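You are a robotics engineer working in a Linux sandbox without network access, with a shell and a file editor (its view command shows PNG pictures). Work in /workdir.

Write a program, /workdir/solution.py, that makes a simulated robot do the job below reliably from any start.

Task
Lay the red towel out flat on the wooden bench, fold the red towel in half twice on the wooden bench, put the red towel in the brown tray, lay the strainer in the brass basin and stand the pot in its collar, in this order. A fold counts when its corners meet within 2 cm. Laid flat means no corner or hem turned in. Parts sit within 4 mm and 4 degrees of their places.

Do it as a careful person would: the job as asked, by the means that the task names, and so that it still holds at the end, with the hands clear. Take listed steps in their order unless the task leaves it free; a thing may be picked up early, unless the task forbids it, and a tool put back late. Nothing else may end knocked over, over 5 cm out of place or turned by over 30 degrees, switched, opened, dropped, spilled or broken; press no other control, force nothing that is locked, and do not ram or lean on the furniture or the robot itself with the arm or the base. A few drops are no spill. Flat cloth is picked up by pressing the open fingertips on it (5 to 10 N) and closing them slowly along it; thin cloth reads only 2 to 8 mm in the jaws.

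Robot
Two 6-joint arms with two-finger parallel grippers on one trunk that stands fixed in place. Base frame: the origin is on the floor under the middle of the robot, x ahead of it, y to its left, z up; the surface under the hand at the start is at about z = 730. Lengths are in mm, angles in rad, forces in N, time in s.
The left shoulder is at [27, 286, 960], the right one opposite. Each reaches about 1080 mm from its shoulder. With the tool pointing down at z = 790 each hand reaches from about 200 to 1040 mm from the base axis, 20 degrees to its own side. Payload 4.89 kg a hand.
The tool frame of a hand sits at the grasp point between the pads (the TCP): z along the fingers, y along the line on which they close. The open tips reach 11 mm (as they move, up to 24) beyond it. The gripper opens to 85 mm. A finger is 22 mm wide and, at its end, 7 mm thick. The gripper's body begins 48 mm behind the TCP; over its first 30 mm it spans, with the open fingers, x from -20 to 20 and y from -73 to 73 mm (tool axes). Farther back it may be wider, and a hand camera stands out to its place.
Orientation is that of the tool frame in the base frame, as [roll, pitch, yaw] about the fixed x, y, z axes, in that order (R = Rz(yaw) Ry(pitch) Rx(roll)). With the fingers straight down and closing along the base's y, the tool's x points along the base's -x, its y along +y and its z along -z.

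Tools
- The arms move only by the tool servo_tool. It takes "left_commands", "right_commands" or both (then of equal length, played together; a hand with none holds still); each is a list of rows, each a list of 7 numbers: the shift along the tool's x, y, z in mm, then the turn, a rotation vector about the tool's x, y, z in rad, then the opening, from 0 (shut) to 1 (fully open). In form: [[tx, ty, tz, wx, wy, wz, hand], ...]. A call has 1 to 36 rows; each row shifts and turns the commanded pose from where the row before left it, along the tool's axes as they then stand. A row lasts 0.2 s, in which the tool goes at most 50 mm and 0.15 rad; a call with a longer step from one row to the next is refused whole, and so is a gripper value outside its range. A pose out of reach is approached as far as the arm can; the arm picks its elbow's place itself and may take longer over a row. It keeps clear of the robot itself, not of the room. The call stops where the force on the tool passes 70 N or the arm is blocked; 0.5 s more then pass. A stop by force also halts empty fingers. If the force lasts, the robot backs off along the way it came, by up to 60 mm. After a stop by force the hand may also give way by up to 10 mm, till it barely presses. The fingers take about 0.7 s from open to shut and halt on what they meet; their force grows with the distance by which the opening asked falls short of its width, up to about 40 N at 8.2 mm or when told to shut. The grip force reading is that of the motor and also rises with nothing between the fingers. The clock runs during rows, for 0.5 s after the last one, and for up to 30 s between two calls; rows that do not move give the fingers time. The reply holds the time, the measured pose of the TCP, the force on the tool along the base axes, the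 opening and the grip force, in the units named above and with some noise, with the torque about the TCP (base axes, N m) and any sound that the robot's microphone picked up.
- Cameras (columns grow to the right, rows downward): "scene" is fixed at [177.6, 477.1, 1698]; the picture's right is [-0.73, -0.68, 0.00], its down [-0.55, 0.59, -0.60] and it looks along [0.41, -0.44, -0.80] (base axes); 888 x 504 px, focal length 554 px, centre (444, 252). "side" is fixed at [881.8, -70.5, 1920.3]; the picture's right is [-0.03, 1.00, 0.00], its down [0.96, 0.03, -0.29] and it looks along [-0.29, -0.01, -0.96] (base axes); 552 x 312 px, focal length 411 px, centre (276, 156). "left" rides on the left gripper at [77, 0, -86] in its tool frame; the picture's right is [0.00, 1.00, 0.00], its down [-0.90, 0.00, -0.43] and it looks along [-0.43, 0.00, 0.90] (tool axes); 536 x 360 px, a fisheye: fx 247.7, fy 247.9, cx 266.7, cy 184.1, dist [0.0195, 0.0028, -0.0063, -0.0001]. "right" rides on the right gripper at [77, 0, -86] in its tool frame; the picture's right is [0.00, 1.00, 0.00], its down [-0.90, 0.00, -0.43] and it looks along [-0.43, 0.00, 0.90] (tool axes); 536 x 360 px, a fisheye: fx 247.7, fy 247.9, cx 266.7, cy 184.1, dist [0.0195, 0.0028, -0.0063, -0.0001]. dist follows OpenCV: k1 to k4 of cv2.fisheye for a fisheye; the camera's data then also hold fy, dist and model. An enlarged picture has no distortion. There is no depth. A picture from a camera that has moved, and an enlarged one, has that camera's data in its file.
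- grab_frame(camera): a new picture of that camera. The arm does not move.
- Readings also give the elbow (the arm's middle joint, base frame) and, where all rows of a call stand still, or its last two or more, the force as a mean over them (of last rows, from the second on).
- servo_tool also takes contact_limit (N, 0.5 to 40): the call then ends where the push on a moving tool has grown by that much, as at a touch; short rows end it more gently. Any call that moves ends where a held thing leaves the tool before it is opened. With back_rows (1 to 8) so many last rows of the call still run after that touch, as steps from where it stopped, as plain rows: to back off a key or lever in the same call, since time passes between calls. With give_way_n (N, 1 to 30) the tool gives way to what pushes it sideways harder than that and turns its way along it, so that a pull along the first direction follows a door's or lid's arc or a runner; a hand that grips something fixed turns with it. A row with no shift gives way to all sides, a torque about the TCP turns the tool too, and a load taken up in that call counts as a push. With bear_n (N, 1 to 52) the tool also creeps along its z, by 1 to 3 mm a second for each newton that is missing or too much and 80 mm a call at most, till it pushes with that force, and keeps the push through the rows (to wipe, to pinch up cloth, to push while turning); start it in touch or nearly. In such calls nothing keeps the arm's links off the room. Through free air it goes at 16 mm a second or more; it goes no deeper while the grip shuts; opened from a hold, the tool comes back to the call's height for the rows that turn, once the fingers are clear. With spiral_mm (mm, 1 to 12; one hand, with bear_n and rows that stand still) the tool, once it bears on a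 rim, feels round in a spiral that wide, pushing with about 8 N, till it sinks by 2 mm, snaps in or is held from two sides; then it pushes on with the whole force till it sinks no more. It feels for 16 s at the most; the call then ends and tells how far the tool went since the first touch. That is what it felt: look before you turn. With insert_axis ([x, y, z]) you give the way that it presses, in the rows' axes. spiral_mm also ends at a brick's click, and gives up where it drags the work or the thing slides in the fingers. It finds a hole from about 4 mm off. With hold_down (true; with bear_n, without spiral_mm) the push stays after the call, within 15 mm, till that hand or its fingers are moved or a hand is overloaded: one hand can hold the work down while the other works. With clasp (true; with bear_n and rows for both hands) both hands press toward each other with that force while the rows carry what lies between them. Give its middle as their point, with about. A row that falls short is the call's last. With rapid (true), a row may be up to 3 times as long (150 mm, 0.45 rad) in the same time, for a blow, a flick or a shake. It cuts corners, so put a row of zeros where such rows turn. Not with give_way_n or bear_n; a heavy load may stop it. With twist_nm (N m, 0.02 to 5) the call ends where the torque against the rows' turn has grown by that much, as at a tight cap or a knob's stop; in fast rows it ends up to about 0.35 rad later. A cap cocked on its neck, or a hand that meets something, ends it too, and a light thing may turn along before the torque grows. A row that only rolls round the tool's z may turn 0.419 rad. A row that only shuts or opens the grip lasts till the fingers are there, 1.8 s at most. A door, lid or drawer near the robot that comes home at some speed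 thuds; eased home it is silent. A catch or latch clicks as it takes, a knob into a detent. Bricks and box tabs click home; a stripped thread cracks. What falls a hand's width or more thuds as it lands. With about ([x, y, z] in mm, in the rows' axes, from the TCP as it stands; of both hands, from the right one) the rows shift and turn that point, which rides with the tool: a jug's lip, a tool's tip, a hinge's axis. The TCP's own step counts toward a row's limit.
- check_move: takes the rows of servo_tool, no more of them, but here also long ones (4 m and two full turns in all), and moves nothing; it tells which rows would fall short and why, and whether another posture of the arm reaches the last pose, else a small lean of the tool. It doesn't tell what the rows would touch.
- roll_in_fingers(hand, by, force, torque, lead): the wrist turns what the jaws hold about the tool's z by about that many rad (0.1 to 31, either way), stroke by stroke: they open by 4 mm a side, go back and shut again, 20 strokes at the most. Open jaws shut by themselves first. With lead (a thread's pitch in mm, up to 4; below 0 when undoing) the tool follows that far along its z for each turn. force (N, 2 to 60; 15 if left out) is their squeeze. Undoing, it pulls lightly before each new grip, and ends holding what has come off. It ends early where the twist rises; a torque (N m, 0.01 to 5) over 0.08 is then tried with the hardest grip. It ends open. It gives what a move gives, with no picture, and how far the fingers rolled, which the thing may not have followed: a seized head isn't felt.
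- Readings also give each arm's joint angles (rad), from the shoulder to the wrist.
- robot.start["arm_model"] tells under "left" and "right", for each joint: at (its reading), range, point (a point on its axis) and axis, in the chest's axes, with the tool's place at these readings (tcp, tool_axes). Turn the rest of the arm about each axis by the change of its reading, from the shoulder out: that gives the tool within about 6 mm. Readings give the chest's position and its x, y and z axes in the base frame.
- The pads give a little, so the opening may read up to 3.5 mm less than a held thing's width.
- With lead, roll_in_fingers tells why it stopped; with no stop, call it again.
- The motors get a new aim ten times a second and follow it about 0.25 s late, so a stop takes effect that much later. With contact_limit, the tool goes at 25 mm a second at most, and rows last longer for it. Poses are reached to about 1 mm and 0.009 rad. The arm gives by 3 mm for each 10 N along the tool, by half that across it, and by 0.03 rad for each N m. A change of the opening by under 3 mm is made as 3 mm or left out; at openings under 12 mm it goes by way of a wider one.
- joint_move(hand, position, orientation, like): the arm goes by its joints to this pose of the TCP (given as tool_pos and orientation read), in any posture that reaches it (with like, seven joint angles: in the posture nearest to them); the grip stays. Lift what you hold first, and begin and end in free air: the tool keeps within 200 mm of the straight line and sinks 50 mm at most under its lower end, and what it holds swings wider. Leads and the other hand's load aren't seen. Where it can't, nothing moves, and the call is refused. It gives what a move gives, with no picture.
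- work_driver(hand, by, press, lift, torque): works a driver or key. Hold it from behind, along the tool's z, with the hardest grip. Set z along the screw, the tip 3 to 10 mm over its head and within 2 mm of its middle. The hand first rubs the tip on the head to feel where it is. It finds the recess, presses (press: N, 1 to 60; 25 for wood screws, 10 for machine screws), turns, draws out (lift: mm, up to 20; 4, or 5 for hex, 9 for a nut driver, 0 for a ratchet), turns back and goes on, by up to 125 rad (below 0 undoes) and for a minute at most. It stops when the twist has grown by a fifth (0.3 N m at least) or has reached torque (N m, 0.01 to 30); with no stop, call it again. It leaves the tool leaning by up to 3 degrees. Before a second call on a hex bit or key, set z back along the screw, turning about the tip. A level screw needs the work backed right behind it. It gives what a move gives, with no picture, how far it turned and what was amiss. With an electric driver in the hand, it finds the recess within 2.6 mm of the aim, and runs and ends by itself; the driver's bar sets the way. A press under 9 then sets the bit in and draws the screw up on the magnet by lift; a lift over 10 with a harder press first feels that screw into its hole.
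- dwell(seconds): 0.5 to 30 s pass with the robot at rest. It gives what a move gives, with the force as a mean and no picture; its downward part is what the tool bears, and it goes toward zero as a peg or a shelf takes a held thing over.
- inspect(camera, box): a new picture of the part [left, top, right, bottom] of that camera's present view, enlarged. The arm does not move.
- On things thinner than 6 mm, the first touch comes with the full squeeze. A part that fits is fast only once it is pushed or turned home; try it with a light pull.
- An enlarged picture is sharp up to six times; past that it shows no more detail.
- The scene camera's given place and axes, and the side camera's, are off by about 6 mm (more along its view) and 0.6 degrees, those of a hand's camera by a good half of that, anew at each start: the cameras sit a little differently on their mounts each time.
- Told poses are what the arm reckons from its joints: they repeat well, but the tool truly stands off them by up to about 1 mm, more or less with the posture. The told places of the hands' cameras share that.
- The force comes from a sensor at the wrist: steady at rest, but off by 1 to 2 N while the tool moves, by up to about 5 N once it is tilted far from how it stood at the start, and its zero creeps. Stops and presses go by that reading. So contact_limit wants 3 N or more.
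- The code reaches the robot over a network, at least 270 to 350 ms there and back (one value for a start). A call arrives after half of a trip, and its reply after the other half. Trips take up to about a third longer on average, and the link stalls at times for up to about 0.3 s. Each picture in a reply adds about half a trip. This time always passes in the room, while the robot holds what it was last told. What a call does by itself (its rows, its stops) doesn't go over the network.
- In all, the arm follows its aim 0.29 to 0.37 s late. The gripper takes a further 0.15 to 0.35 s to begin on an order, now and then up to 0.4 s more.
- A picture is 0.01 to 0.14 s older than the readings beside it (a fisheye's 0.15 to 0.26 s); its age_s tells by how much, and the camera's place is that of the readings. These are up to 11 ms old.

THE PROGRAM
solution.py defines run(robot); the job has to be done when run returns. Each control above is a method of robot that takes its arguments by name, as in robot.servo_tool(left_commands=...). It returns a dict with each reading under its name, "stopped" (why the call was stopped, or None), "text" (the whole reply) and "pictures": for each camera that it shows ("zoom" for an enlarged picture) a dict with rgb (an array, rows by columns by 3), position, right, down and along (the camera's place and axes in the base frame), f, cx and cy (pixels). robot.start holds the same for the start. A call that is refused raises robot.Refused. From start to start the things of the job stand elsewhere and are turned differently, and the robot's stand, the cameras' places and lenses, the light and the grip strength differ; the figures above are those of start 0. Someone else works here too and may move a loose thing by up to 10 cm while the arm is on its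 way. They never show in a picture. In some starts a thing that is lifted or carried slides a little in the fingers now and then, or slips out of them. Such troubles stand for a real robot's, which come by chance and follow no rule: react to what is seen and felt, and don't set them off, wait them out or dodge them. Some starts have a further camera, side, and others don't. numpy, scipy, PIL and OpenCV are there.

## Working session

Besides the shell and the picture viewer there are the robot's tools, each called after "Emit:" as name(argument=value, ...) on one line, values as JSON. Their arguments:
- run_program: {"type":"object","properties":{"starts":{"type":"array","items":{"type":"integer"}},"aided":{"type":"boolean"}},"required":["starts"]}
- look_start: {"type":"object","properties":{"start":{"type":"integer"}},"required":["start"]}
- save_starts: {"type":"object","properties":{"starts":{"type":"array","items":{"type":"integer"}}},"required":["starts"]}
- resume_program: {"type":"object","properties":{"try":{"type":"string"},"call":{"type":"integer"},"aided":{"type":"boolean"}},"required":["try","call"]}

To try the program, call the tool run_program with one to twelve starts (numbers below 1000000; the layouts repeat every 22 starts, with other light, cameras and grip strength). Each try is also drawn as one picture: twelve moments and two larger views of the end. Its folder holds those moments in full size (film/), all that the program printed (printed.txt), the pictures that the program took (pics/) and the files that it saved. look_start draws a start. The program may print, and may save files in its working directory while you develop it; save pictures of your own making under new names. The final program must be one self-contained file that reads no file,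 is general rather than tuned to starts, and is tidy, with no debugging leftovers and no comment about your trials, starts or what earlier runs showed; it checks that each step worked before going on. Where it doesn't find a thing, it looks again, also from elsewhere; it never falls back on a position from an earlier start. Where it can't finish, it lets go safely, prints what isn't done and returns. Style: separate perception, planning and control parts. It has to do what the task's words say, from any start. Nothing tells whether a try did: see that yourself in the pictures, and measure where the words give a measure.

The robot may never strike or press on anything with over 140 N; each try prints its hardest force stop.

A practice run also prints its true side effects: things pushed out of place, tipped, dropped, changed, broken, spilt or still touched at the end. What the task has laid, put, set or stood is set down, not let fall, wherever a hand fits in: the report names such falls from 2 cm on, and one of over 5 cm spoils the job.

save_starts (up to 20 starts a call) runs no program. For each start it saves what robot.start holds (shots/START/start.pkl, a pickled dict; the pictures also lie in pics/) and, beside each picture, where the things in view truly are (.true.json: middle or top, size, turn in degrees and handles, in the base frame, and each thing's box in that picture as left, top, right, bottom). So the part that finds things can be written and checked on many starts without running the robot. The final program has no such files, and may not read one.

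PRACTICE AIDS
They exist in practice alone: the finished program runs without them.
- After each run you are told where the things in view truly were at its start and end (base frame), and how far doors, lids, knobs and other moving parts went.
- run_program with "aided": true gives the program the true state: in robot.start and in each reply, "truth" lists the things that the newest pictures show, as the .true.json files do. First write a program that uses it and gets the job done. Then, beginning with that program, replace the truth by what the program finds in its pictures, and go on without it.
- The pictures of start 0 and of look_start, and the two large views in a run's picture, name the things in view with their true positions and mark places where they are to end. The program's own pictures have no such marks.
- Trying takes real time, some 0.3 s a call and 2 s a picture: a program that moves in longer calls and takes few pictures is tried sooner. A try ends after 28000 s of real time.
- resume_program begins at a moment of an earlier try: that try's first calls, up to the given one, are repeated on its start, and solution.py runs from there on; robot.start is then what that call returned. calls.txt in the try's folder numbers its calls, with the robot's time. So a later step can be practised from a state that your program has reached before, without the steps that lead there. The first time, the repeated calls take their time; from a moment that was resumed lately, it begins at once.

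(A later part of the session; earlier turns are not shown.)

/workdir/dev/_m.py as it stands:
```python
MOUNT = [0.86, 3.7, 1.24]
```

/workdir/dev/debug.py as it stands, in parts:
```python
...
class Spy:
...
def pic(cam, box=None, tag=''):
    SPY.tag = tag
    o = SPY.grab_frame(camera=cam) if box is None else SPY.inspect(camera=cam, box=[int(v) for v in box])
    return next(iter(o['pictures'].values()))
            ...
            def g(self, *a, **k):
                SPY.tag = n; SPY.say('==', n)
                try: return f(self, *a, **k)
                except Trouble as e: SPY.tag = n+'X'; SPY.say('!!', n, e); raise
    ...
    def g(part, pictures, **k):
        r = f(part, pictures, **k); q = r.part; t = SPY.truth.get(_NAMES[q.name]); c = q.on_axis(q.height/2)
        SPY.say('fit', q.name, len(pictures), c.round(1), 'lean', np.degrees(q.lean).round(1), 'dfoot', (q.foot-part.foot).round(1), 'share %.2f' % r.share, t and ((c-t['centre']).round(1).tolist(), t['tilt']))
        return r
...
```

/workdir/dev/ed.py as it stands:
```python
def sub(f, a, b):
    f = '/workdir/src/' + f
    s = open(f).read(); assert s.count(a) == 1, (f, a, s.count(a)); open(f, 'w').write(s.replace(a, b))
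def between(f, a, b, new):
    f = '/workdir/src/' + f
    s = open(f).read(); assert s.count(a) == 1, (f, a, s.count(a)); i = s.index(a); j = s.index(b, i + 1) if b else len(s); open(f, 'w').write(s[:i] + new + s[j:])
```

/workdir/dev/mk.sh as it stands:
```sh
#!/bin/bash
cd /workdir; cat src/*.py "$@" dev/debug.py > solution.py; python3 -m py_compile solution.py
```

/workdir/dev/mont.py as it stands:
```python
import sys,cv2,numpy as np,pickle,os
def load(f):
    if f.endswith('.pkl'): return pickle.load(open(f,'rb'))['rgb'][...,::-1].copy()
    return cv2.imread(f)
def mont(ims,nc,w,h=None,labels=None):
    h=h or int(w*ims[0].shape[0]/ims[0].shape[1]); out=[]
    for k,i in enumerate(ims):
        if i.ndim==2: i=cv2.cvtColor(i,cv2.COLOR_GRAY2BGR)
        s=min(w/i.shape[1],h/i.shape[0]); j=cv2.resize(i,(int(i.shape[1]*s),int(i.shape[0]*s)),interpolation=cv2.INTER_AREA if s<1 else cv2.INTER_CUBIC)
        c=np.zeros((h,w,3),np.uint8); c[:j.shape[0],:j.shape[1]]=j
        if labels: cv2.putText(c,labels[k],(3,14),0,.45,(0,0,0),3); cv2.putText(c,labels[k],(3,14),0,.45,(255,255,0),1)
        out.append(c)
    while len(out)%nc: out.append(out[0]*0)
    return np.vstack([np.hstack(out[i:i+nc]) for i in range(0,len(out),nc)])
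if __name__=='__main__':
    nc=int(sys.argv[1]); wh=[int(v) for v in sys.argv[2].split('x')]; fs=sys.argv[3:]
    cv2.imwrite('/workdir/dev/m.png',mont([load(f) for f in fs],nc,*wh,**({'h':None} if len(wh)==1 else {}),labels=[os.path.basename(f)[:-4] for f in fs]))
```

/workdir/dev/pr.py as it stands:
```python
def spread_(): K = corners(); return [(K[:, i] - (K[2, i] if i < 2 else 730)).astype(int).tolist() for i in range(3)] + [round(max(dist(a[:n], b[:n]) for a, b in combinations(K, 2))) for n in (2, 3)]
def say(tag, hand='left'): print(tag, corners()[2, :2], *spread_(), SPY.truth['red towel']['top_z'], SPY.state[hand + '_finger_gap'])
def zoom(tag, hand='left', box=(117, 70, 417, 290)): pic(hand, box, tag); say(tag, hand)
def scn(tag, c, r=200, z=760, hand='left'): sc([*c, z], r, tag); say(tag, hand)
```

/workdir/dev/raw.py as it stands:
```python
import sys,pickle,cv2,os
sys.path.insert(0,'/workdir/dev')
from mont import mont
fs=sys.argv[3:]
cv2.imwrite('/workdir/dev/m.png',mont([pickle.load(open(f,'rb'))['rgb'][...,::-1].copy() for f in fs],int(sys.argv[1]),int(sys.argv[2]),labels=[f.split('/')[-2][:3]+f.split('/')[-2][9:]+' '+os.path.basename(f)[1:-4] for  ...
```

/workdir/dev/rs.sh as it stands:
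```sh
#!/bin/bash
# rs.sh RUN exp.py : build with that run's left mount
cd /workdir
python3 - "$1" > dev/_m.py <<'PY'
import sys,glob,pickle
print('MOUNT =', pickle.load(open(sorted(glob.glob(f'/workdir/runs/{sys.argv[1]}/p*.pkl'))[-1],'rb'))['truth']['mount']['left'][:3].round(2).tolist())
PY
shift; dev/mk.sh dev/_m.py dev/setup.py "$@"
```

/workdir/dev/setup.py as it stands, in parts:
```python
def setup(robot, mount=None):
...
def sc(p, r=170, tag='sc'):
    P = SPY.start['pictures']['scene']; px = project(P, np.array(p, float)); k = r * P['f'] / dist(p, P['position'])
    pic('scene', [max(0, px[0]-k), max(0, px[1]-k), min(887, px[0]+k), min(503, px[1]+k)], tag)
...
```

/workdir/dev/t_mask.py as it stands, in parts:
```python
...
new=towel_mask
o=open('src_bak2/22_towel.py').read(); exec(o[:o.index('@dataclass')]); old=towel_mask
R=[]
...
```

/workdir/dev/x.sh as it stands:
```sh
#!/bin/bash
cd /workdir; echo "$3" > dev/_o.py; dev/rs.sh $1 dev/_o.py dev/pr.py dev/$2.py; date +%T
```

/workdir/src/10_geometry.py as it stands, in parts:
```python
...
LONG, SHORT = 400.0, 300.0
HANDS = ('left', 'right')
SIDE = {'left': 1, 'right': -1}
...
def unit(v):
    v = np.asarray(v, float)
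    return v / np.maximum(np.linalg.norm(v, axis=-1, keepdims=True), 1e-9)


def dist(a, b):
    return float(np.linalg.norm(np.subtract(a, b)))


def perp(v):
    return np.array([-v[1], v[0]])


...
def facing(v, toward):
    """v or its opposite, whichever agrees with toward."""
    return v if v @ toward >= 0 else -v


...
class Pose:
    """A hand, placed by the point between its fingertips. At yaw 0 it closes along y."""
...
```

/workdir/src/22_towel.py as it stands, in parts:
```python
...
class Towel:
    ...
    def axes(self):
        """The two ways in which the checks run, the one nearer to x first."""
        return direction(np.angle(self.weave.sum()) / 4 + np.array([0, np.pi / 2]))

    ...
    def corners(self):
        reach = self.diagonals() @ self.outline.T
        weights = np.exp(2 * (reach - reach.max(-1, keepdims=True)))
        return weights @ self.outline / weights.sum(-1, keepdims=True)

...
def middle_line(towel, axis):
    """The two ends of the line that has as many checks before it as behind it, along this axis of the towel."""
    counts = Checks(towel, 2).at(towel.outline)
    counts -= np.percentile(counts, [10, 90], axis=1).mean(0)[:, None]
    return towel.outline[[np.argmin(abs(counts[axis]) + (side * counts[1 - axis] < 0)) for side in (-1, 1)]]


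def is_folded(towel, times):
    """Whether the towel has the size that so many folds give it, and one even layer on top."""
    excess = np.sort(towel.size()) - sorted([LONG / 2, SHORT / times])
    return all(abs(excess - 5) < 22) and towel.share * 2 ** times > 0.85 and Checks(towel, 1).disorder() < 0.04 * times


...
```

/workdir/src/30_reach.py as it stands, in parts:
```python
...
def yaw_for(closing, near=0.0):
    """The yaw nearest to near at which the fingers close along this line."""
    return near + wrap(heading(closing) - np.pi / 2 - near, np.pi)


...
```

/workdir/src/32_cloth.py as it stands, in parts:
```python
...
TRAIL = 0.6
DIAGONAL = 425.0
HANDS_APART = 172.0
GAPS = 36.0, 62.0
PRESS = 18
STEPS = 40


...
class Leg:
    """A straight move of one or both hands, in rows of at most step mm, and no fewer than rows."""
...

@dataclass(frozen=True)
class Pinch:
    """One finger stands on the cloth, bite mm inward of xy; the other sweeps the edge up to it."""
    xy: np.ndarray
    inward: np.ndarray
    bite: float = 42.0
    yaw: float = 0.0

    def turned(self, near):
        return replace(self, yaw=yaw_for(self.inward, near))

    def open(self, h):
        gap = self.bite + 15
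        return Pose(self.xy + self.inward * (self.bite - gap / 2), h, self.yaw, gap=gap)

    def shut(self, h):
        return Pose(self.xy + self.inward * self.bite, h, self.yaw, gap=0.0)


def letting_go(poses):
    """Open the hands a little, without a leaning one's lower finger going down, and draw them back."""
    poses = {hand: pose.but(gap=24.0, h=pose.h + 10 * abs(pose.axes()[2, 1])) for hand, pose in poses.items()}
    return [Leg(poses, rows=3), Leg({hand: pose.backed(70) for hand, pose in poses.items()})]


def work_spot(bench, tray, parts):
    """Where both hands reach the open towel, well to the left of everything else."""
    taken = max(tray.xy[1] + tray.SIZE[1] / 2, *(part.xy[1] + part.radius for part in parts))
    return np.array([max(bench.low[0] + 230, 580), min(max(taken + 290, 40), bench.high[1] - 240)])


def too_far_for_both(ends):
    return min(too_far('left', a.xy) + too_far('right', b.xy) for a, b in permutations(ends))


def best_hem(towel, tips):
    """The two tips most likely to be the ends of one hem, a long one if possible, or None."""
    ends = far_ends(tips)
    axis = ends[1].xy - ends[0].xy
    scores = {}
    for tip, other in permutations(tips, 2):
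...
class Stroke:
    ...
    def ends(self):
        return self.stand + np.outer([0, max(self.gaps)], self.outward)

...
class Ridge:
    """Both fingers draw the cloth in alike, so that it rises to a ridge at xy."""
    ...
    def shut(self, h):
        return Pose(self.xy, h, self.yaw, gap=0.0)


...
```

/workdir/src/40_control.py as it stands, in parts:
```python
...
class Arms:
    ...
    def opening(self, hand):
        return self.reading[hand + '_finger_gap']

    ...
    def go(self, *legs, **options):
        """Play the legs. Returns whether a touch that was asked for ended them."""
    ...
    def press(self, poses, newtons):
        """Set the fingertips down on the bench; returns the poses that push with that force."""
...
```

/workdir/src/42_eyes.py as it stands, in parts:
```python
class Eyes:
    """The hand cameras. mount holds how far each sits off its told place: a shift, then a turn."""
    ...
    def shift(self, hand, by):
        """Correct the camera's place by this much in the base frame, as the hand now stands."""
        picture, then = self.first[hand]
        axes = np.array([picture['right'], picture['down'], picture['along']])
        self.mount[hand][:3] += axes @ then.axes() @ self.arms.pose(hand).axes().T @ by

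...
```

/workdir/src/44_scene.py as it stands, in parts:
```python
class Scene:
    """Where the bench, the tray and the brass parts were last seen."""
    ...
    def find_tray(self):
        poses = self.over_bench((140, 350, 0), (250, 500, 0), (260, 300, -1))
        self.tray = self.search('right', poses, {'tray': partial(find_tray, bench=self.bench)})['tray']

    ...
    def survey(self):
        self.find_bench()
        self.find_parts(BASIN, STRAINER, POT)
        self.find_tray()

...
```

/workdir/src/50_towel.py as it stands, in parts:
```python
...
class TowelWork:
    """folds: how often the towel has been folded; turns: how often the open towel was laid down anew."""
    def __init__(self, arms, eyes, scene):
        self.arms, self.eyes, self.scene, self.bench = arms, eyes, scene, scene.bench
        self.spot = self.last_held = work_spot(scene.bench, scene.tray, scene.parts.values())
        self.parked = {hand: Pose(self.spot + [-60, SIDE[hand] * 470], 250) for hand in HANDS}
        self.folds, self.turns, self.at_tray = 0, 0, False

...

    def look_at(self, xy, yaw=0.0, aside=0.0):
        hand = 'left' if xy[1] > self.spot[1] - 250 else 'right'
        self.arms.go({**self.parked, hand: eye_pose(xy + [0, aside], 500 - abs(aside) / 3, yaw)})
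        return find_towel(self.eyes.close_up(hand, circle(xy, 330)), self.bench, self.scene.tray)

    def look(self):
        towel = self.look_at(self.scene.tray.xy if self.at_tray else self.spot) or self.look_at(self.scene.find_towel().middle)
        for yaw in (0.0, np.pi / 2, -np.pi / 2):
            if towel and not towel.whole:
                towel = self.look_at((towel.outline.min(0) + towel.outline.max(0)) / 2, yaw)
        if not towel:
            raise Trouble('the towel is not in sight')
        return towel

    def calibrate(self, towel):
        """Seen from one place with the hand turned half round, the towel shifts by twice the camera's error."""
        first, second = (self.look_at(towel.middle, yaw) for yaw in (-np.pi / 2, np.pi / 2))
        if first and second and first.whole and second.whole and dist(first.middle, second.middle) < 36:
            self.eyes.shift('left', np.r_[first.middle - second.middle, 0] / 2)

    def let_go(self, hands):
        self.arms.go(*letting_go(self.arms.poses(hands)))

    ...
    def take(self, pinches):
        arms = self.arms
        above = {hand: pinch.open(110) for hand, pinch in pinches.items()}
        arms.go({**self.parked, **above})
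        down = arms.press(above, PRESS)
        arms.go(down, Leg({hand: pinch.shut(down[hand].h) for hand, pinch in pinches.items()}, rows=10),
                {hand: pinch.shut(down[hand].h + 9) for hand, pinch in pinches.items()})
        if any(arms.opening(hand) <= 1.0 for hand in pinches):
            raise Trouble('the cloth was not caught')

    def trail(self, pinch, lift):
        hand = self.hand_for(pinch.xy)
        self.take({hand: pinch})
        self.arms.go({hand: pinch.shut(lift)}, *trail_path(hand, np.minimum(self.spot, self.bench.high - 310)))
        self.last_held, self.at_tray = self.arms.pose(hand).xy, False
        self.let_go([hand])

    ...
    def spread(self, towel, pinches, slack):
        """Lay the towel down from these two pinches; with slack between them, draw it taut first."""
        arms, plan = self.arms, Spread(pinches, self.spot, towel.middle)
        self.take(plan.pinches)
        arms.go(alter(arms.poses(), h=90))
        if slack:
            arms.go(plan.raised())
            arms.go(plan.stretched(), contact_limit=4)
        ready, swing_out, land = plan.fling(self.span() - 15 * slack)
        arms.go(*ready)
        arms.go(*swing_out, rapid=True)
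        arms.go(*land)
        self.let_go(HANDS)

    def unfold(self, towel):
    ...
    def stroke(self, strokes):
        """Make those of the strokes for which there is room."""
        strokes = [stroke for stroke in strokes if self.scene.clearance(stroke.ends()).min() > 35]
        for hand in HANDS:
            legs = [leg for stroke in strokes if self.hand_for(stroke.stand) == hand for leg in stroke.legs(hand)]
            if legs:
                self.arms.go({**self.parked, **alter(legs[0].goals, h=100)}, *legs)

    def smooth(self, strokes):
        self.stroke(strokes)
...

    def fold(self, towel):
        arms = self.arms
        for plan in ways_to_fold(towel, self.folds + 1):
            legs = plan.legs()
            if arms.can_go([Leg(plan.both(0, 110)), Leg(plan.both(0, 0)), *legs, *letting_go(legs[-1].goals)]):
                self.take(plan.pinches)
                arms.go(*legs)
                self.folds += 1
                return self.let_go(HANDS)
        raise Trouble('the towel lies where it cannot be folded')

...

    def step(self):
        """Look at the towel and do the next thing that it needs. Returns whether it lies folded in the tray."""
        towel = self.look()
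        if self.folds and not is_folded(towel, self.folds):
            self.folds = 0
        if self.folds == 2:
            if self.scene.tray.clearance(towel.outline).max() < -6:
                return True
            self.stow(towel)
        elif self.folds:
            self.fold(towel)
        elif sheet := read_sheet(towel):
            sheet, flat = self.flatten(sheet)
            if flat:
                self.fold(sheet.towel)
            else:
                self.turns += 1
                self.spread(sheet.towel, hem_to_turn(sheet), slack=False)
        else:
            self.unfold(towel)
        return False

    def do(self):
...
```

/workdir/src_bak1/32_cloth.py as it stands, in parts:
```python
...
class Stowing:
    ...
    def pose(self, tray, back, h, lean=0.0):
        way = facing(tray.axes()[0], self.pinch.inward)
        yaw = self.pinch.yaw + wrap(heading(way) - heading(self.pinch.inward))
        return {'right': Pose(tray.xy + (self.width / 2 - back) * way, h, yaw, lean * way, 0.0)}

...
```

View /workdir/dev/m.png

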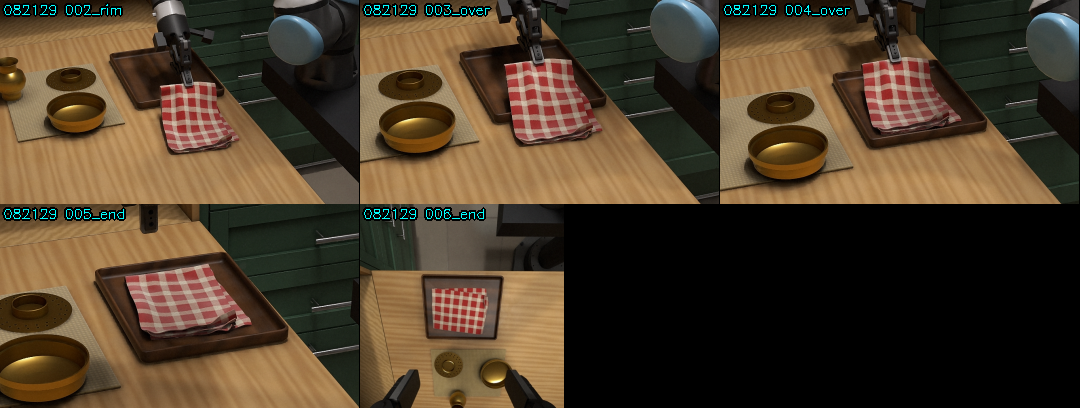

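```bash
cd /workdir && cat > dev/e51.py <<'EOF'
def run(robot):
    w = setup(robot, MOUNT); a = w.arms; t = w.look(); ends = middle_line(t, 1); along = unit(ends[1] - ends[0]); way = facing(perp(along), np.array([0, -1.]))
    c = ends[0] + S * along + OFF * way; H = 'right'; pin = Ridge(c, yaw_for(way, 0), GAP)
    w.take({H: pin}); drop = (412 - GAP) / 2; a.go(Leg({H: pin.shut(drop + 40)}, step=20)); c = np.array([520., -20]); way = np.array([0, -1.])
    P = lambda ahead, h, lean=0: {H: Pose(c + ahead * way, h, 0, -lean * way, 0.0)}
    for v in VARS:
        a.go(Leg(P(-150, drop + 35), step=20), Leg(P(-150, drop + 35), rows=5)); scn('hang', c - 150 * way, 90, 780, H)
        if v == 'slow':
            a.go(Leg(P(-120, drop + 8), step=12), Leg(P(0, drop - 20), step=18)); scn('touch', c - 40 * way, 90, 750, H); a.go(Leg(P(60, drop - 70, .3), step=18))
        if v == 'fast':
            a.go(Leg(P(-60, drop + 5), step=46), Leg(P(60, drop - 70, .3), step=48)); scn('touch', c - 60 * way, 90, 750, H)
        if v == 'rapid':
            a.go(Leg(P(-150, drop + 18), step=10), Leg(P(-150, drop + 18), rows=3))
            a.go(Leg(P(-40, drop - 10), step=140), Leg(P(70, drop - 80, .3), step=140), rapid=True); scn('touch', c - 60 * way, 90, 750, H)
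        a.go(Leg(P(drop - 20, 22, .6), step=16), Leg(P(drop, 14, .6), step=10)); scn('== ' + v, c + 20 * way, 90, 750, H)
        a.go(Leg(P(60, drop - 30), step=20), Leg(P(20, drop + 35), step=20))
EOF
dev/x.sh 037_start129 e51 "GAP=76;PRESS=22;S=68;OFF=0;VARS=['rapid','fast','slow']"
```

```text
10:41:28
```

Emit:
resume_program(try="075_start129", call=127, aided=true)

```text
start 129: the program ran to its end; ended at 535 s after 32 calls; force stops 0; side effects: gamchha is still touched; picture: runs/083_start129/film.png
truly, at the start (base frame, mm): red towel middle [622.0, 61.0, 751.0], its own corners [[717.0, 0.0, 731.0], [591.0, 72.0, 732.0], [570.0, -6.0, 731.0], [693.0, 124.0, 731.0]], 21% lying open; wooden bench top [678.0, -370.0, 730.0], turned 90.0 degrees; towel tray top [391.0, -663.0, 735.0], turned -91.0 degrees; brass basin middle [657.0, -512.0, 755.0], turned 160.0 degrees; brass strainer middle [628.0, -723.0, 744.0], turned -90.0 degrees; brass water pot middle [787.0, -681.0, 783.0], turned 135.0 degrees; brown tray middle [391.0, -663.0, 741.0], turned -91.0 degrees; reed mat middle [678.0, -635.0, 732.0], turned -90.0 degrees
truly, at the end (base frame, mm): red towel middle [524.0, -36.0, 853.0], its own corners [[455.0, -47.0, 758.0], [457.0, -4.0, 767.0], [462.0, -17.0, 759.0], [463.0, -32.0, 755.0]], 6% lying open; wooden bench top [678.0, -370.0, 730.0], turned 90.0 degrees; towel tray top [391.0, -663.0, 735.0], turned -91.0 degrees; brass basin middle [657.0, -512.0, 755.0], turned 160.0 degrees; brass strainer middle [628.0, -723.0, 744.0], turned -90.0 degrees; brass water pot middle [787.0, -681.0, 783.0], turned 135.0 degrees
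hang [462. 142.] [-7, -6, 0, 4] [-27, 14, 0, -17] [30, 35, 28, 24] 41 41 962.0 4.0
touch [455.  34.] [-8, 2, 0, 4] [-13, -6, 0, -1] [1, 30, 15, 10] 17 31 846.0 3.6
== rapid [462. -15.] [-9, 1, 0, 3] [-9, -8, 0, 1] [1, 30, 17, 10] 16 31 767.0 3.6
hang [464. 146.] [-6, -6, 0, 2] [-28, 16, 0, -14] [26, 34, 26, 21] 44 45 960.0 3.6
touch [460.  44.] [-9, 1, 0, 2] [-18, -6, 0, -4] [1, 30, 16, 10] 20 33 855.0 3.6
== fast [461. -14.] [-9, 1, 0, 3] [-14, -9, 0, -2] [1, 29, 17, 11] 17 30 768.0 3.6
hang [463. 145.] [-6, -6, 0, 0] [-29, 16, 0, -14] [27, 35, 27, 24] 45 46 961.0 3.6
touch [465.  56.] [-12, 3, 0, 1] [-23, 1, 0, -11] [1, 32, 19, 2] 28 42 907.0 3.6
== slow [466. -17.] [-13, 1, 0, -3] [-7, -7, 0, 0] [1, 34, 24, 10] 15 36 767.0 3.6
```

```bash
cd /workdir && python3 dev/raw.py 3 400 runs/083*/p0{02,03,04,05,06,07,08,09,10}*.pkl
```

```text
(no output)
```

View /workdir/dev/m.png

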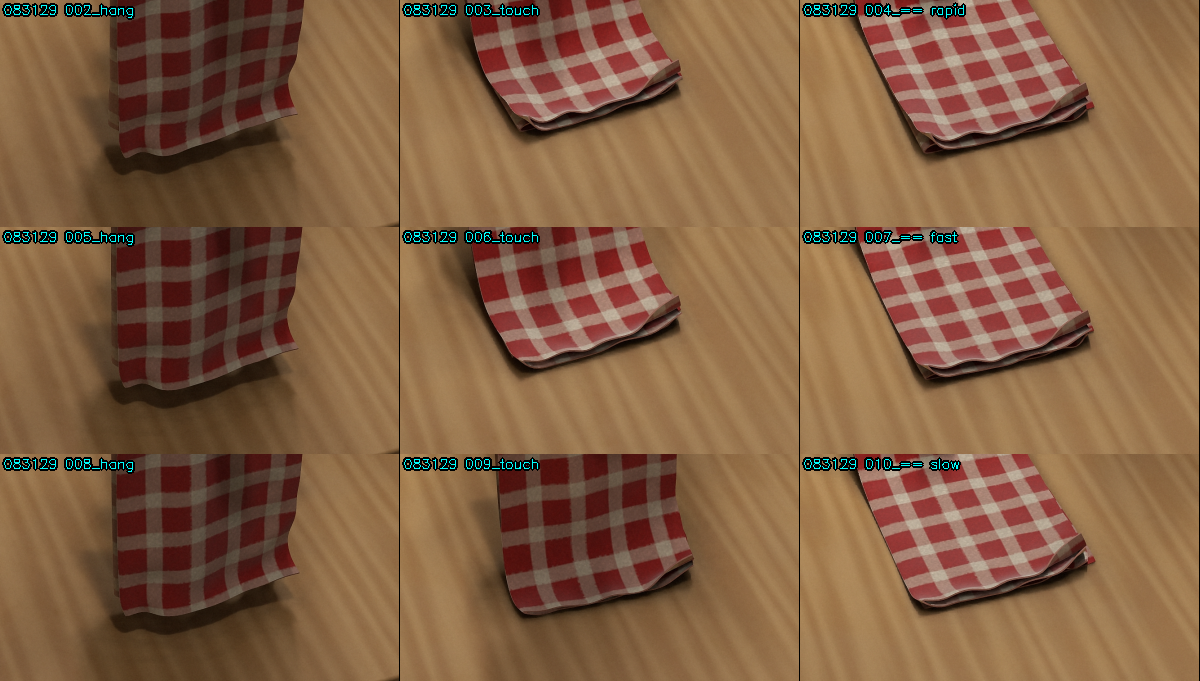

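```bash
cd /workdir && python3 - <<'EOF'
exec(open('dev/ed.py').read())
sub('32_cloth.py', '''HANDS_APART = 172.0
GAPS = 36.0, 62.0
PRESS = 18
STEPS = 40
''', '''STEPS = 40
''')
sub('32_cloth.py', '''    bite: float = 42.0
    yaw: float = 0.0
''', '''    bite: float = 42.0
    yaw: float = 0.0
    press: float = 10.0
''')
between('32_cloth.py', '@dataclass(frozen=True)\nclass Ridge', None, '''@dataclass(frozen=True)
class Ridge:
    """Both fingers draw the cloth in alike, so that it rises to a ridge at xy."""
    xy: np.ndarray
    yaw: float
    gap: float
    press: float

    def open(self, h):
        return Pose(self.xy, h, self.yaw, gap=self.gap)

    def shut(self, h):
        return Pose(self.xy, h, self.yaw, gap=0.0)


@dataclass
class Fold:
    """Lift the towel by its middle line till the halves hang together, drop mm long, and trail them down
    along way, so that the hands come to rest at ends."""
    pinches: dict
    ends: dict
    way: np.ndarray
    drop: float

    def before_end(self, by, h, lean=0.0):
        return {hand: Pose(self.ends[hand] - by * self.way, h, yaw_for(self.way, pinch.yaw), -lean * self.way, 0.0)
                for hand, pinch in self.pinches.items()}

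    def legs(self):
        drop, at = self.drop, self.before_end
        return [Leg({hand: pinch.shut(drop + 40) for hand, pinch in self.pinches.items()}, step=20),
                Leg(at(drop + 150, drop + 35), step=22), Leg(at(drop + 150, drop + 35), rows=4)]

    def laid(self):
        drop, at = self.drop, self.before_end
        return [Leg(at(drop + 60, drop + 5), step=48), Leg(at(drop - 60, drop - 70, 0.3), step=48),
                Leg(at(20, 22, TRAIL), step=16), Leg(at(0, 12, TRAIL), step=10)]


def first_fold(towel):
    """Halve the towel's width, with a hand at each end of its middle line."""
    right, left = middle_line(towel, 0)
    along = unit(left - right)
    way = -perp(along)
    pinches = {hand: Ridge(xy - 18 * SIDE[hand] * along, yaw_for(way, -0.5 * SIDE[hand]), 38.0, 12.0)
               for hand, xy in zip(HANDS, (left, right))}
    return Fold(pinches, {hand: pinch.xy + 60 * way for hand, pinch in pinches.items()}, way, 130.0)


def second_fold(strip, tray):
    """Halve the strip's length with one hand, and lay it beside the tray with its spine toward it."""
    near, far = middle_line(strip, 1)
    along, way = unit(far - near), -tray.axes()[1]
    pinch = Ridge(near + 68 * along, yaw_for(perp(along)), 76.0, 22.0)
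    return Fold({'right': pinch}, {'right': tray.xy - 215 * way}, way, 168.0)


def stowing(packet, tray):
    """A pinch on the folded towel's spine, and the legs that draw it by that over the rim and into the tray."""
    near, far = packet.corners()[:, 0]
    pinch, back = Pinch((near + far) / 2, perp(unit(far - near)), 22.0).turned(0.0), tray.axes()[1]

    def at(behind, h, lean=0.9):
        return {'right': Pose(tray.xy + behind * back, h, tray.yaw, lean * back, 0.0)}

    return pinch, [Leg({'right': pinch.shut(30)}, step=10), Leg(at((pinch.xy - tray.xy) @ back, 70), step=15),
                   Leg(at(-70, 62), step=15), Leg(at(-94, 19, 0.5), step=10)]


''')
between('50_towel.py', '        down = arms.press(above, PRESS)', '        arms.go(down', '''        down = arms.press(above, max(pinch.press for pinch in pinches.values()))
''')
between('50_towel.py', '    def fold(self, towel)', '    def step', '''    def fold(self, plan):
        self.take(plan.pinches)
        self.arms.go(*plan.legs())
        self.arms.go(*plan.laid())
        self.folds += 1
        self.last_seen = np.mean(list(plan.ends.values()), 0) - 0.4 * plan.drop * plan.way
        self.let_go(plan.pinches)

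    def stow(self, packet):
        self.scene.find_tray()
        pinch, legs = stowing(packet, self.scene.tray)
        self.take({'right': pinch})
        self.arms.go(*legs)
        self.last_seen = self.scene.tray.xy
        self.let_go(['right'])
        self.scene.find_tray()

''')
sub('50_towel.py', '''            self.fold(towel)
''', '''            self.fold(second_fold(towel, self.scene.tray))
''')
sub('50_towel.py', 'self.fold(sheet.towel)', 'self.fold(first_fold(sheet.towel))')
sub('50_towel.py', 'self.spot = self.last_held = ', 'self.spot = self.last_held = self.last_seen = ')
sub('50_towel.py', 'self.folds, self.turns, self.at_tray = 0, 0, False', 'self.folds, self.turns = 0, 0')
sub('50_towel.py', "self.last_held, self.at_tray = self.arms.pose(hand).xy, False", "self.last_held, self.last_seen = self.arms.pose(hand).xy, self.spot")
sub('50_towel.py', "        arms.go(*land)\n", "        arms.go(*land)\n        self.last_seen = self.spot\n")
sub('50_towel.py', "self.look_at(self.scene.tray.xy if self.at_tray else self.spot)", "self.look_at(self.last_seen)")
sub('50_towel.py', '''    def look_at(self, xy, yaw=0.0, aside=0.0):
        hand = 'left' if xy[1] > self.spot[1] - 250 else 'right'
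''', '''    def look_at(self, xy, yaw=0.0, aside=0.0, hand=None):
        hand = hand or ('left' if xy[1] > self.spot[1] - 200 else 'right')
''')
between('50_towel.py', '        first, second = (self.look_at', '    def let_go', '''        for hand in HANDS:
            first, second = (self.look_at(towel.middle, yaw, hand=hand) for yaw in (-np.pi / 2, np.pi / 2))
            if first and second and first.whole and second.whole and dist(first.middle, second.middle) < 36:
                self.eyes.shift(hand, np.r_[first.middle - second.middle, 0] / 2)

''')
sub('22_towel.py', 'sorted([LONG / 2, SHORT / times])', '[SHORT / 2, LONG / times]')
EOF
cat > dev/e52.py <<'EOF'
STEPS = 13
def st(tag, c, r=90, z=740): sc([*c[:2], z], r, tag); SPY.say('ST', tag, corners().astype(int).tolist())
def _fold(self, plan):
    arms = self.arms; n = str(self.folds + 1)
    SPY.say('ST', 'pre' + n, corners().astype(int).tolist()); self.take(plan.pinches)
    SPY.say('GAP', [(h[0], arms.opening(h), p.xy.round().tolist()) for h, p in plan.pinches.items()])
    pic('right', None, 'took' + n); arms.go(*plan.legs()); st('hang' + n, arms.pose('right').xy, 200, 820); arms.go(*plan.laid()); self.folds += 1
    self.last_seen = np.mean(list(plan.ends.values()), 0) - 0.4 * plan.drop * plan.way
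    self.let_go(plan.pinches); SPY.tag = 'f' + n
TowelWork.fold = _fold
class Done(Exception): pass
_stow = TowelWork.stow
def _stow2(self, t):
    st('pre3', t.middle, 150); _stow(self, t); SPY.tag = 'f3'; t = self.look(); is_folded(t, 2); st('end', t.middle, 150); raise Done
TowelWork.stow = _stow2
def run(robot):
    arms = Arms(robot); eyes = Eyes(robot, arms); scene = Scene(arms, eyes); scene.survey()
    TowelWork(arms, eyes, scene).do()
EOF
cat > dev/st.py <<'EOF'
import sys,re,numpy as np
from itertools import combinations
for d in sys.argv[1:]:
    print(d[5:],end=' '); idx=None; last=None
    for l in open(d+'/log.txt'):
        if l.startswith('GAP'): print(' gaps',[g[1] for g in eval(l[4:])],end='')
        if l.startswith('!!'): print('\n ',l.strip()[:70],end='')
        if l.startswith('pic') and '[[' in l: last=np.array(eval(l[l.index('[['):l.index(']]')+2]))-[0,0,730]
        if l.startswith('-- is_folded'):
            r=re.sub(r'np\.\w+\(|array\(|[()]|np\.| |_','',l[13:].strip()); K=last[idx]
            if r[0]=='1': print('\n f1 right',(K[0]-K[1]).tolist(),'left',(K[3]-K[2]).tolist(),r[2:],end='')
            else: print('\n f2',*[k+str((K[:,i]-(K[2,i] if i<2 else 0)).tolist()).replace(' ','') for i,k in enumerate('xyz')],'planar %.0f 3d %.0f'%tuple(max(np.linalg.norm((a-b)[:n]) for a,b in combinations(K,2)) for n in (2,3)),r[2:],end='')
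        if not l.startswith('ST '): continue
        tag=l.split()[1]; K=np.array(eval(l[l.index('[['):]))-[0,0,730]
        if tag=='pre1':
            c=K[:,:2]-K[:,:2].mean(0); idx=[np.argmax(c@s) for s in ([-1,-1],[1,-1],[1,1],[-1,1])]; print('\n flat z',K[idx,2].tolist(),end='')
        if tag=='hang2': print(' hang',K[idx,2].tolist(),end='')
    print()
EOF
dev/mk.sh dev/setup.py dev/e52.py
```

```text
(no output)
```

Emit:
run_program(starts=[154,158,159,161,164,168,173,155,156,163,166,175], aided=true)

```text
start 154: the program ran to its end; ended at 603 s after 198 calls; force stops 0; side effects: none; picture: runs/084_start154/film.png
truly, at the start (base frame, mm): red towel middle [654.0, 334.0, 752.0], its own corners [[706.0, 233.0, 731.0], [629.0, 354.0, 731.0], [566.0, 313.0, 731.0], [742.0, 354.0, 731.0]], 20% lying open; wooden bench top [728.0, -120.0, 730.0], turned 90.0 degrees; towel tray top [451.0, -402.0, 735.0], turned -88.0 degrees; brass basin middle [680.0, -301.0, 755.0], turned -90.0 degrees; brass strainer middle [707.0, -528.0, 744.0], turned 36.0 degrees; brass water pot middle [827.0, -356.0, 783.0], turned 158.0 degrees; reed mat middle [728.0, -385.0, 732.0], turned -90.0 degrees; brown tray middle [451.0, -402.0, 741.0], turned -88.0 degrees
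truly, at the end (base frame, mm): red towel middle [557.0, -26.0, 734.0], its own corners [[470.0, -116.0, 734.0], [465.0, -107.0, 731.0], [461.0, -97.0, 731.0], [480.0, -108.0, 737.0]], 27% lying open; wooden bench top [728.0, -120.0, 730.0], turned 90.0 degrees; towel tray top [451.0, -402.0, 735.0], turned -88.0 degrees; brass basin middle [677.0, -295.0, 755.0], turned -58.0 degrees; brass strainer middle [707.0, -528.0, 744.0], turned 36.0 degrees; brass water pot middle [827.0, -356.0, 783.0], turned 158.0 degrees
EXC Trouble('the towel would not go as it should')

start 158: the program ran to its end; ended at 40 s after 17 calls; force stops 0; side effects: none; picture: runs/084_start158/film.png
truly, at the start (base frame, mm): red towel middle [759.0, 406.0, 752.0], its own corners [[857.0, 356.0, 731.0], [729.0, 414.0, 731.0], [708.0, 335.0, 731.0], [822.0, 490.0, 731.0]], 21% lying open; wooden bench top [828.0, -20.0, 730.0], turned 90.0 degrees; towel tray top [549.0, -268.0, 735.0], turned -92.0 degrees; brass basin middle [783.0, -236.0, 755.0], turned -86.0 degrees; brass strainer middle [791.0, -408.0, 744.0], turned -86.0 degrees; brass water pot middle [932.0, -419.0, 783.0], turned -165.0 degrees; dish cloth middle [179.0, -879.0, 911.0], its own corners [[332.0, -718.0, 911.0], [29.0, -726.0, 911.0], [32.0, -1030.0, 911.0], [334.0, -1022.0, 911.0]], 100% lying open; brown tray middle [549.0, -268.0, 741.0], turned -92.0 degrees
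truly, at the end (base frame, mm): red towel middle [759.0, 406.0, 752.0], its own corners [[857.0, 356.0, 731.0], [729.0, 414.0, 731.0], [708.0, 335.0, 731.0], [822.0, 490.0, 731.0]], 21% lying open; wooden bench top [828.0, -20.0, 730.0], turned 90.0 degrees; towel tray top [549.0, -268.0, 735.0], turned -92.0 degrees; brass basin middle [783.0, -236.0, 755.0], turned -86.0 degrees; brass strainer middle [791.0, -408.0, 744.0], turned -86.0 degrees; brass water pot middle [932.0, -419.0, 783.0], turned -165.0 degrees
EXC Trouble('a pose was out of reach')

start 159: the program ran to its end; ended at 395 s after 123 calls; force stops 0; side effects: none; picture: runs/084_start159/film.png
truly, at the start (base frame, mm): red towel middle [515.0, 289.0, 749.0], its own corners [[575.0, 185.0, 731.0], [491.0, 306.0, 733.0], [421.0, 238.0, 731.0], [623.0, 323.0, 731.0]], 22% lying open; wooden bench top [628.0, -170.0, 730.0], turned 90.0 degrees; towel tray top [355.0, -435.0, 735.0], turned -87.0 degrees; brass basin middle [586.0, -349.0, 755.0], turned -90.0 degrees; brass strainer middle [646.0, -577.0, 744.0], turned 117.0 degrees; brass water pot middle [743.0, -405.0, 783.0], turned 146.0 degrees; reed mat middle [634.0, -433.0, 732.0], turned -90.0 degrees; brown tray middle [355.0, -435.0, 741.0], turned -87.0 degrees
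truly, at the end (base frame, mm): red towel middle [356.0, -426.0, 739.0], its own corners [[284.0, -330.0, 742.0], [292.0, -336.0, 751.0], [283.0, -331.0, 751.0], [280.0, -330.0, 736.0]], 26% lying open; wooden bench top [628.0, -170.0, 730.0], turned 90.0 degrees; towel tray top [355.0, -435.0, 735.0], turned -87.0 degrees; brass basin middle [586.0, -349.0, 755.0], turned -90.0 degrees; brass strainer middle [646.0, -577.0, 744.0], turned 117.0 degrees; brass water pot middle [743.0, -405.0, 783.0], turned 146.0 degrees; brown tray middle [355.0, -435.0, 741.0], turned -87.0 degrees
EXC Done()

start 161: the program ran to its end; ended at 359 s after 117 calls; force stops 0; side effects: none; picture: runs/084_start161/film.png
truly, at the start (base frame, mm): red towel middle [537.0, 93.0, 750.0], its own corners [[608.0, -2.0, 731.0], [509.0, 106.0, 731.0], [470.0, 49.0, 731.0], [627.0, 148.0, 731.0]], 23% lying open; wooden bench top [628.0, -370.0, 730.0], turned 90.0 degrees; towel tray top [343.0, -623.0, 735.0], turned -91.0 degrees; brass basin middle [590.0, -547.0, 755.0], turned -86.0 degrees; brass strainer middle [601.0, -719.0, 744.0], turned -86.0 degrees; brass water pot middle [723.0, -694.0, 783.0], turned -177.0 degrees; brown tray middle [343.0, -623.0, 741.0], turned -91.0 degrees
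truly, at the end (base frame, mm): red towel middle [346.0, -616.0, 739.0], its own corners [[284.0, -507.0, 743.0], [303.0, -513.0, 751.0], [285.0, -527.0, 740.0], [279.0, -519.0, 736.0]], 26% lying open; wooden bench top [628.0, -370.0, 730.0], turned 90.0 degrees; towel tray top [343.0, -623.0, 735.0], turned -91.0 degrees; brass basin middle [590.0, -547.0, 755.0], turned -86.0 degrees; brass strainer middle [601.0, -719.0, 744.0], turned -86.0 degrees; brass water pot middle [723.0, -694.0, 783.0], turned -177.0 degrees; brown tray middle [343.0, -623.0, 741.0], turned -91.0 degrees
EXC Done()

start 164: the program ran to its end; ended at 591 s after 184 calls; force stops 0; side effects: none; picture: runs/084_start164/film.png
truly, at the start (base frame, mm): red towel middle [560.0, 224.0, 750.0], its own corners [[678.0, 197.0, 731.0], [531.0, 227.0, 731.0], [512.0, 123.0, 731.0], [642.0, 304.0, 731.0]], 23% lying open; wooden bench top [678.0, -170.0, 730.0], turned 90.0 degrees; towel tray top [404.0, -455.0, 735.0], turned -88.0 degrees; brass basin middle [641.0, -263.0, 754.0], turned -62.0 degrees; brass strainer middle [698.0, -571.0, 744.0], turned 106.0 degrees; brass water pot middle [798.0, -407.0, 783.0], turned 74.0 degrees; brown tray middle [404.0, -455.0, 741.0], turned -88.0 degrees; reed mat middle [678.0, -435.0, 732.0], turned -90.0 degrees
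truly, at the end (base frame, mm): red towel middle [393.0, -164.0, 738.0], its own corners [[324.0, -64.0, 752.0], [347.0, -112.0, 732.0], [327.0, -75.0, 731.0], [326.0, -71.0, 735.0]], 25% lying open; wooden bench top [678.0, -170.0, 730.0], turned 90.0 degrees; towel tray top [404.0, -455.0, 735.0], turned -88.0 degrees; brass basin middle [645.0, -275.0, 755.0], turned -58.0 degrees; brass strainer middle [698.0, -571.0, 744.0], turned 106.0 degrees; brass water pot middle [798.0, -407.0, 783.0], turned 74.0 degrees; brown tray middle [404.0, -455.0, 741.0], turned -88.0 degrees; reed mat middle [678.0, -435.0, 732.0], turned -90.0 degrees
EXC Trouble('the towel would not go as it should')

start 168: the program ran to its end; ended at 572 s after 171 calls; force stops 0; side effects: none; picture: runs/084_start168/film.png
truly, at the start (base frame, mm): red towel middle [494.0, 95.0, 750.0], its own corners [[559.0, -6.0, 731.0], [466.0, 112.0, 731.0], [401.0, 51.0, 731.0], [600.0, 108.0, 731.0]], 23% lying open; wooden bench top [628.0, -320.0, 730.0], turned 90.0 degrees; towel tray top [362.0, -573.0, 735.0], turned -93.0 degrees; brass basin middle [592.0, -478.0, 755.0], turned -89.0 degrees; brass strainer middle [586.0, -686.0, 744.0], turned 93.0 degrees; brass water pot middle [744.0, -608.0, 783.0], turned 32.0 degrees; brown tray middle [362.0, -573.0, 741.0], turned -93.0 degrees
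truly, at the end (base frame, mm): red towel middle [561.0, 51.0, 732.0], its own corners [[495.0, -153.0, 740.0], [496.0, 253.0, 739.0], [497.0, 255.0, 743.0], [492.0, -151.0, 740.0]], 51% lying open; wooden bench top [628.0, -320.0, 730.0], turned 90.0 degrees; towel tray top [362.0, -573.0, 735.0], turned -93.0 degrees; brass basin middle [592.0, -478.0, 755.0], turned -89.0 degrees; brass strainer middle [586.0, -686.0, 744.0], turned 93.0 degrees; brass water pot middle [744.0, -608.0, 783.0], turned 32.0 degrees; reed mat middle [642.0, -561.0, 732.0], turned -89.0 degrees
EXC Trouble('the towel would not go as it should')

start 173: the program ran to its end; ended at 519 s after 159 calls; force stops 0; side effects: none; picture: runs/084_start173/film.png
truly, at the start (base frame, mm): red towel middle [622.0, 61.0, 751.0], its own corners [[717.0, 0.0, 731.0], [591.0, 72.0, 732.0], [570.0, -6.0, 731.0], [693.0, 124.0, 731.0]], 21% lying open; wooden bench top [678.0, -370.0, 730.0], turned 90.0 degrees; towel tray top [391.0, -663.0, 735.0], turned -91.0 degrees; brass basin middle [657.0, -512.0, 755.0], turned 160.0 degrees; brass strainer middle [628.0, -723.0, 744.0], turned -90.0 degrees; brass water pot middle [787.0, -681.0, 783.0], turned 135.0 degrees; reed mat middle [678.0, -635.0, 732.0], turned -90.0 degrees; brown tray middle [391.0, -663.0, 741.0], turned -91.0 degrees
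truly, at the end (base frame, mm): red towel middle [393.0, -667.0, 739.0], its own corners [[332.0, -563.0, 737.0], [333.0, -566.0, 754.0], [326.0, -587.0, 763.0], [329.0, -565.0, 736.0]], 26% lying open; wooden bench top [678.0, -370.0, 730.0], turned 90.0 degrees; towel tray top [391.0, -663.0, 735.0], turned -91.0 degrees; brass basin middle [657.0, -512.0, 755.0], turned 160.0 degrees; brass strainer middle [628.0, -723.0, 744.0], turned -90.0 degrees; brass water pot middle [787.0, -681.0, 783.0], turned 135.0 degrees; brown tray middle [391.0, -663.0, 741.0], turned -91.0 degrees
EXC Done()

start 155: the program ran to its end; ended at 339 s after 110 calls; force stops 0; side effects: none; picture: runs/084_start155/film.png
truly, at the start (base frame, mm): red towel middle [614.0, 176.0, 750.0], its own corners [[720.0, 119.0, 731.0], [576.0, 183.0, 731.0], [566.0, 117.0, 733.0], [693.0, 232.0, 731.0]], 21% lying open; wooden bench top [728.0, -270.0, 730.0], turned 90.0 degrees; towel tray top [455.0, -458.0, 735.0], turned -96.0 degrees; brass basin middle [698.0, -500.0, 755.0], turned -78.0 degrees; brass strainer middle [824.0, -709.0, 744.0], turned -58.0 degrees; brass water pot middle [838.0, -556.0, 783.0], turned -78.0 degrees; brown tray middle [455.0, -458.0, 741.0], turned -96.0 degrees; reed mat middle [763.0, -572.0, 732.0], turned -78.0 degrees
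truly, at the end (base frame, mm): red towel middle [456.0, -455.0, 739.0], its own corners [[425.0, -328.0, 737.0], [398.0, -350.0, 737.0], [396.0, -351.0, 736.0], [415.0, -369.0, 757.0]], 28% lying open; wooden bench top [728.0, -270.0, 730.0], turned 90.0 degrees; towel tray top [455.0, -458.0, 735.0], turned -96.0 degrees; brass basin middle [698.0, -500.0, 755.0], turned -78.0 degrees; brass strainer middle [824.0, -709.0, 744.0], turned -58.0 degrees; brass water pot middle [838.0, -556.0, 783.0], turned -78.0 degrees; brown tray middle [455.0, -458.0, 741.0], turned -96.0 degrees
EXC Done()

start 156: the program ran to its end; ended at 618 s after 185 calls; force stops 0; side effects: none; picture: runs/084_start156/film.png
truly, at the start (base frame, mm): red towel middle [581.0, 140.0, 752.0], its own corners [[664.0, 48.0, 731.0], [549.0, 151.0, 733.0], [505.0, 90.0, 731.0], [643.0, 190.0, 731.0]], 20% lying open; wooden bench top [678.0, -270.0, 730.0], turned 90.0 degrees; towel tray top [416.0, -580.0, 735.0], turned -85.0 degrees; brass basin middle [656.0, -464.0, 755.0], turned -90.0 degrees; brass strainer middle [655.0, -636.0, 744.0], turned -90.0 degrees; brass water pot middle [812.0, -637.0, 783.0], turned -158.0 degrees; reed mat middle [704.0, -548.0, 732.0], turned -90.0 degrees; brown tray middle [416.0, -580.0, 741.0], turned -85.0 degrees
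truly, at the end (base frame, mm): red towel middle [578.0, 27.0, 732.0], its own corners [[442.0, 236.0, 739.0], [451.0, -146.0, 746.0], [716.0, -183.0, 737.0], [732.0, 226.0, 731.0]], 98% lying open; wooden bench top [678.0, -270.0, 730.0], turned 90.0 degrees; towel tray top [416.0, -580.0, 735.0], turned -85.0 degrees; brass basin middle [656.0, -464.0, 755.0], turned -90.0 degrees; brass strainer middle [655.0, -636.0, 744.0], turned -90.0 degrees; brass water pot middle [812.0, -637.0, 783.0], turned -158.0 degrees; brown tray middle [416.0, -580.0, 741.0], turned -85.0 degrees
EXC Trouble('the towel would not go as it should')

start 163: the program ran to its end; ended at 359 s after 118 calls; force stops 0; side effects: none; picture: runs/084_start163/film.png
truly, at the start (base frame, mm): red towel middle [589.0, 153.0, 752.0], its own corners [[663.0, 59.0, 731.0], [564.0, 172.0, 733.0], [507.0, 108.0, 731.0], [686.0, 178.0, 731.0]], 20% lying open; wooden bench top [728.0, -270.0, 730.0], turned 90.0 degrees; towel tray top [451.0, -518.0, 735.0], turned -92.0 degrees; brass basin middle [705.0, -394.0, 755.0], turned -30.0 degrees; brass strainer middle [690.0, -613.0, 744.0], turned -91.0 degrees; brass water pot middle [826.0, -633.0, 783.0], turned -2.0 degrees; reed mat middle [728.0, -535.0, 732.0], turned -90.0 degrees; brown tray middle [451.0, -518.0, 741.0], turned -92.0 degrees
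truly, at the end (base frame, mm): red towel middle [455.0, -518.0, 740.0], its own corners [[384.0, -433.0, 752.0], [391.0, -419.0, 746.0], [395.0, -404.0, 741.0], [387.0, -424.0, 746.0]], 27% lying open; wooden bench top [728.0, -270.0, 730.0], turned 90.0 degrees; towel tray top [451.0, -518.0, 735.0], turned -92.0 degrees; brass basin middle [705.0, -394.0, 755.0], turned -30.0 degrees; brass strainer middle [690.0, -613.0, 744.0], turned -91.0 degrees; brass water pot middle [826.0, -633.0, 783.0], turned -2.0 degrees; brown tray middle [451.0, -518.0, 741.0], turned -92.0 degrees
EXC Done()

start 166: the program ran to its end; ended at 483 s after 151 calls; force stops 0; side effects: none; picture: runs/084_start166/film.png
truly, at the start (base frame, mm): red towel middle [595.0, 97.0, 753.0], its own corners [[707.0, 60.0, 731.0], [573.0, 106.0, 731.0], [571.0, 34.0, 734.0], [670.0, 168.0, 731.0]], 23% lying open; wooden bench top [728.0, -320.0, 730.0], turned 90.0 degrees; towel tray top [456.0, -517.0, 735.0], turned -93.0 degrees; brass basin middle [679.0, -539.0, 755.0], turned -89.0 degrees; brass strainer middle [680.0, -711.0, 744.0], turned -89.0 degrees; brass water pot middle [834.0, -720.0, 783.0], turned 57.0 degrees; camera rig leaflet middle [467.0, -1244.0, 1213.0], turned -90.0 degrees
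truly, at the end (base frame, mm): red towel middle [459.0, -521.0, 739.0], its own corners [[402.0, -400.0, 736.0], [419.0, -442.0, 753.0], [393.0, -441.0, 758.0], [399.0, -412.0, 741.0]], 27% lying open; wooden bench top [728.0, -320.0, 730.0], turned 90.0 degrees; towel tray top [456.0, -517.0, 735.0], turned -93.0 degrees; brass basin middle [679.0, -539.0, 755.0], turned -89.0 degrees; brass strainer middle [680.0, -711.0, 744.0], turned -89.0 degrees; brass water pot middle [834.0, -720.0, 783.0], turned 57.0 degrees; brown tray middle [456.0, -517.0, 741.0], turned -93.0 degrees
EXC Done()

start 175: the program ran to its end; ended at 426 s after 138 calls; force stops 0; side effects: none; picture: runs/084_start175/film.png
truly, at the start (base frame, mm): red towel middle [590.0, 205.0, 751.0], its own corners [[687.0, 139.0, 731.0], [545.0, 211.0, 731.0], [516.0, 136.0, 731.0], [652.0, 273.0, 731.0]], 21% lying open; wooden bench top [728.0, -220.0, 730.0], turned 90.0 degrees; towel tray top [448.0, -450.0, 735.0], turned -87.0 degrees; brass basin middle [704.0, -419.0, 755.0], turned -90.0 degrees; brass strainer middle [717.0, -655.0, 744.0], turned 80.0 degrees; brass water pot middle [860.0, -576.0, 783.0], turned 98.0 degrees; brown tray middle [448.0, -450.0, 741.0], turned -87.0 degrees; reed mat middle [751.0, -503.0, 732.0], turned -90.0 degrees
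truly, at the end (base frame, mm): red towel middle [448.0, -458.0, 739.0], its own corners [[372.0, -364.0, 736.0], [389.0, -376.0, 747.0], [377.0, -360.0, 747.0], [376.0, -363.0, 744.0]], 26% lying open; wooden bench top [728.0, -220.0, 730.0], turned 90.0 degrees; towel tray top [448.0, -450.0, 735.0], turned -87.0 degrees; brass basin middle [704.0, -419.0, 755.0], turned -90.0 degrees; brass strainer middle [717.0, -655.0, 744.0], turned 80.0 degrees; brass water pot middle [860.0, -576.0, 783.0], turned 98.0 degrees; brown tray middle [448.0, -450.0, 741.0], turned -87.0 degrees
EXC Done()
```

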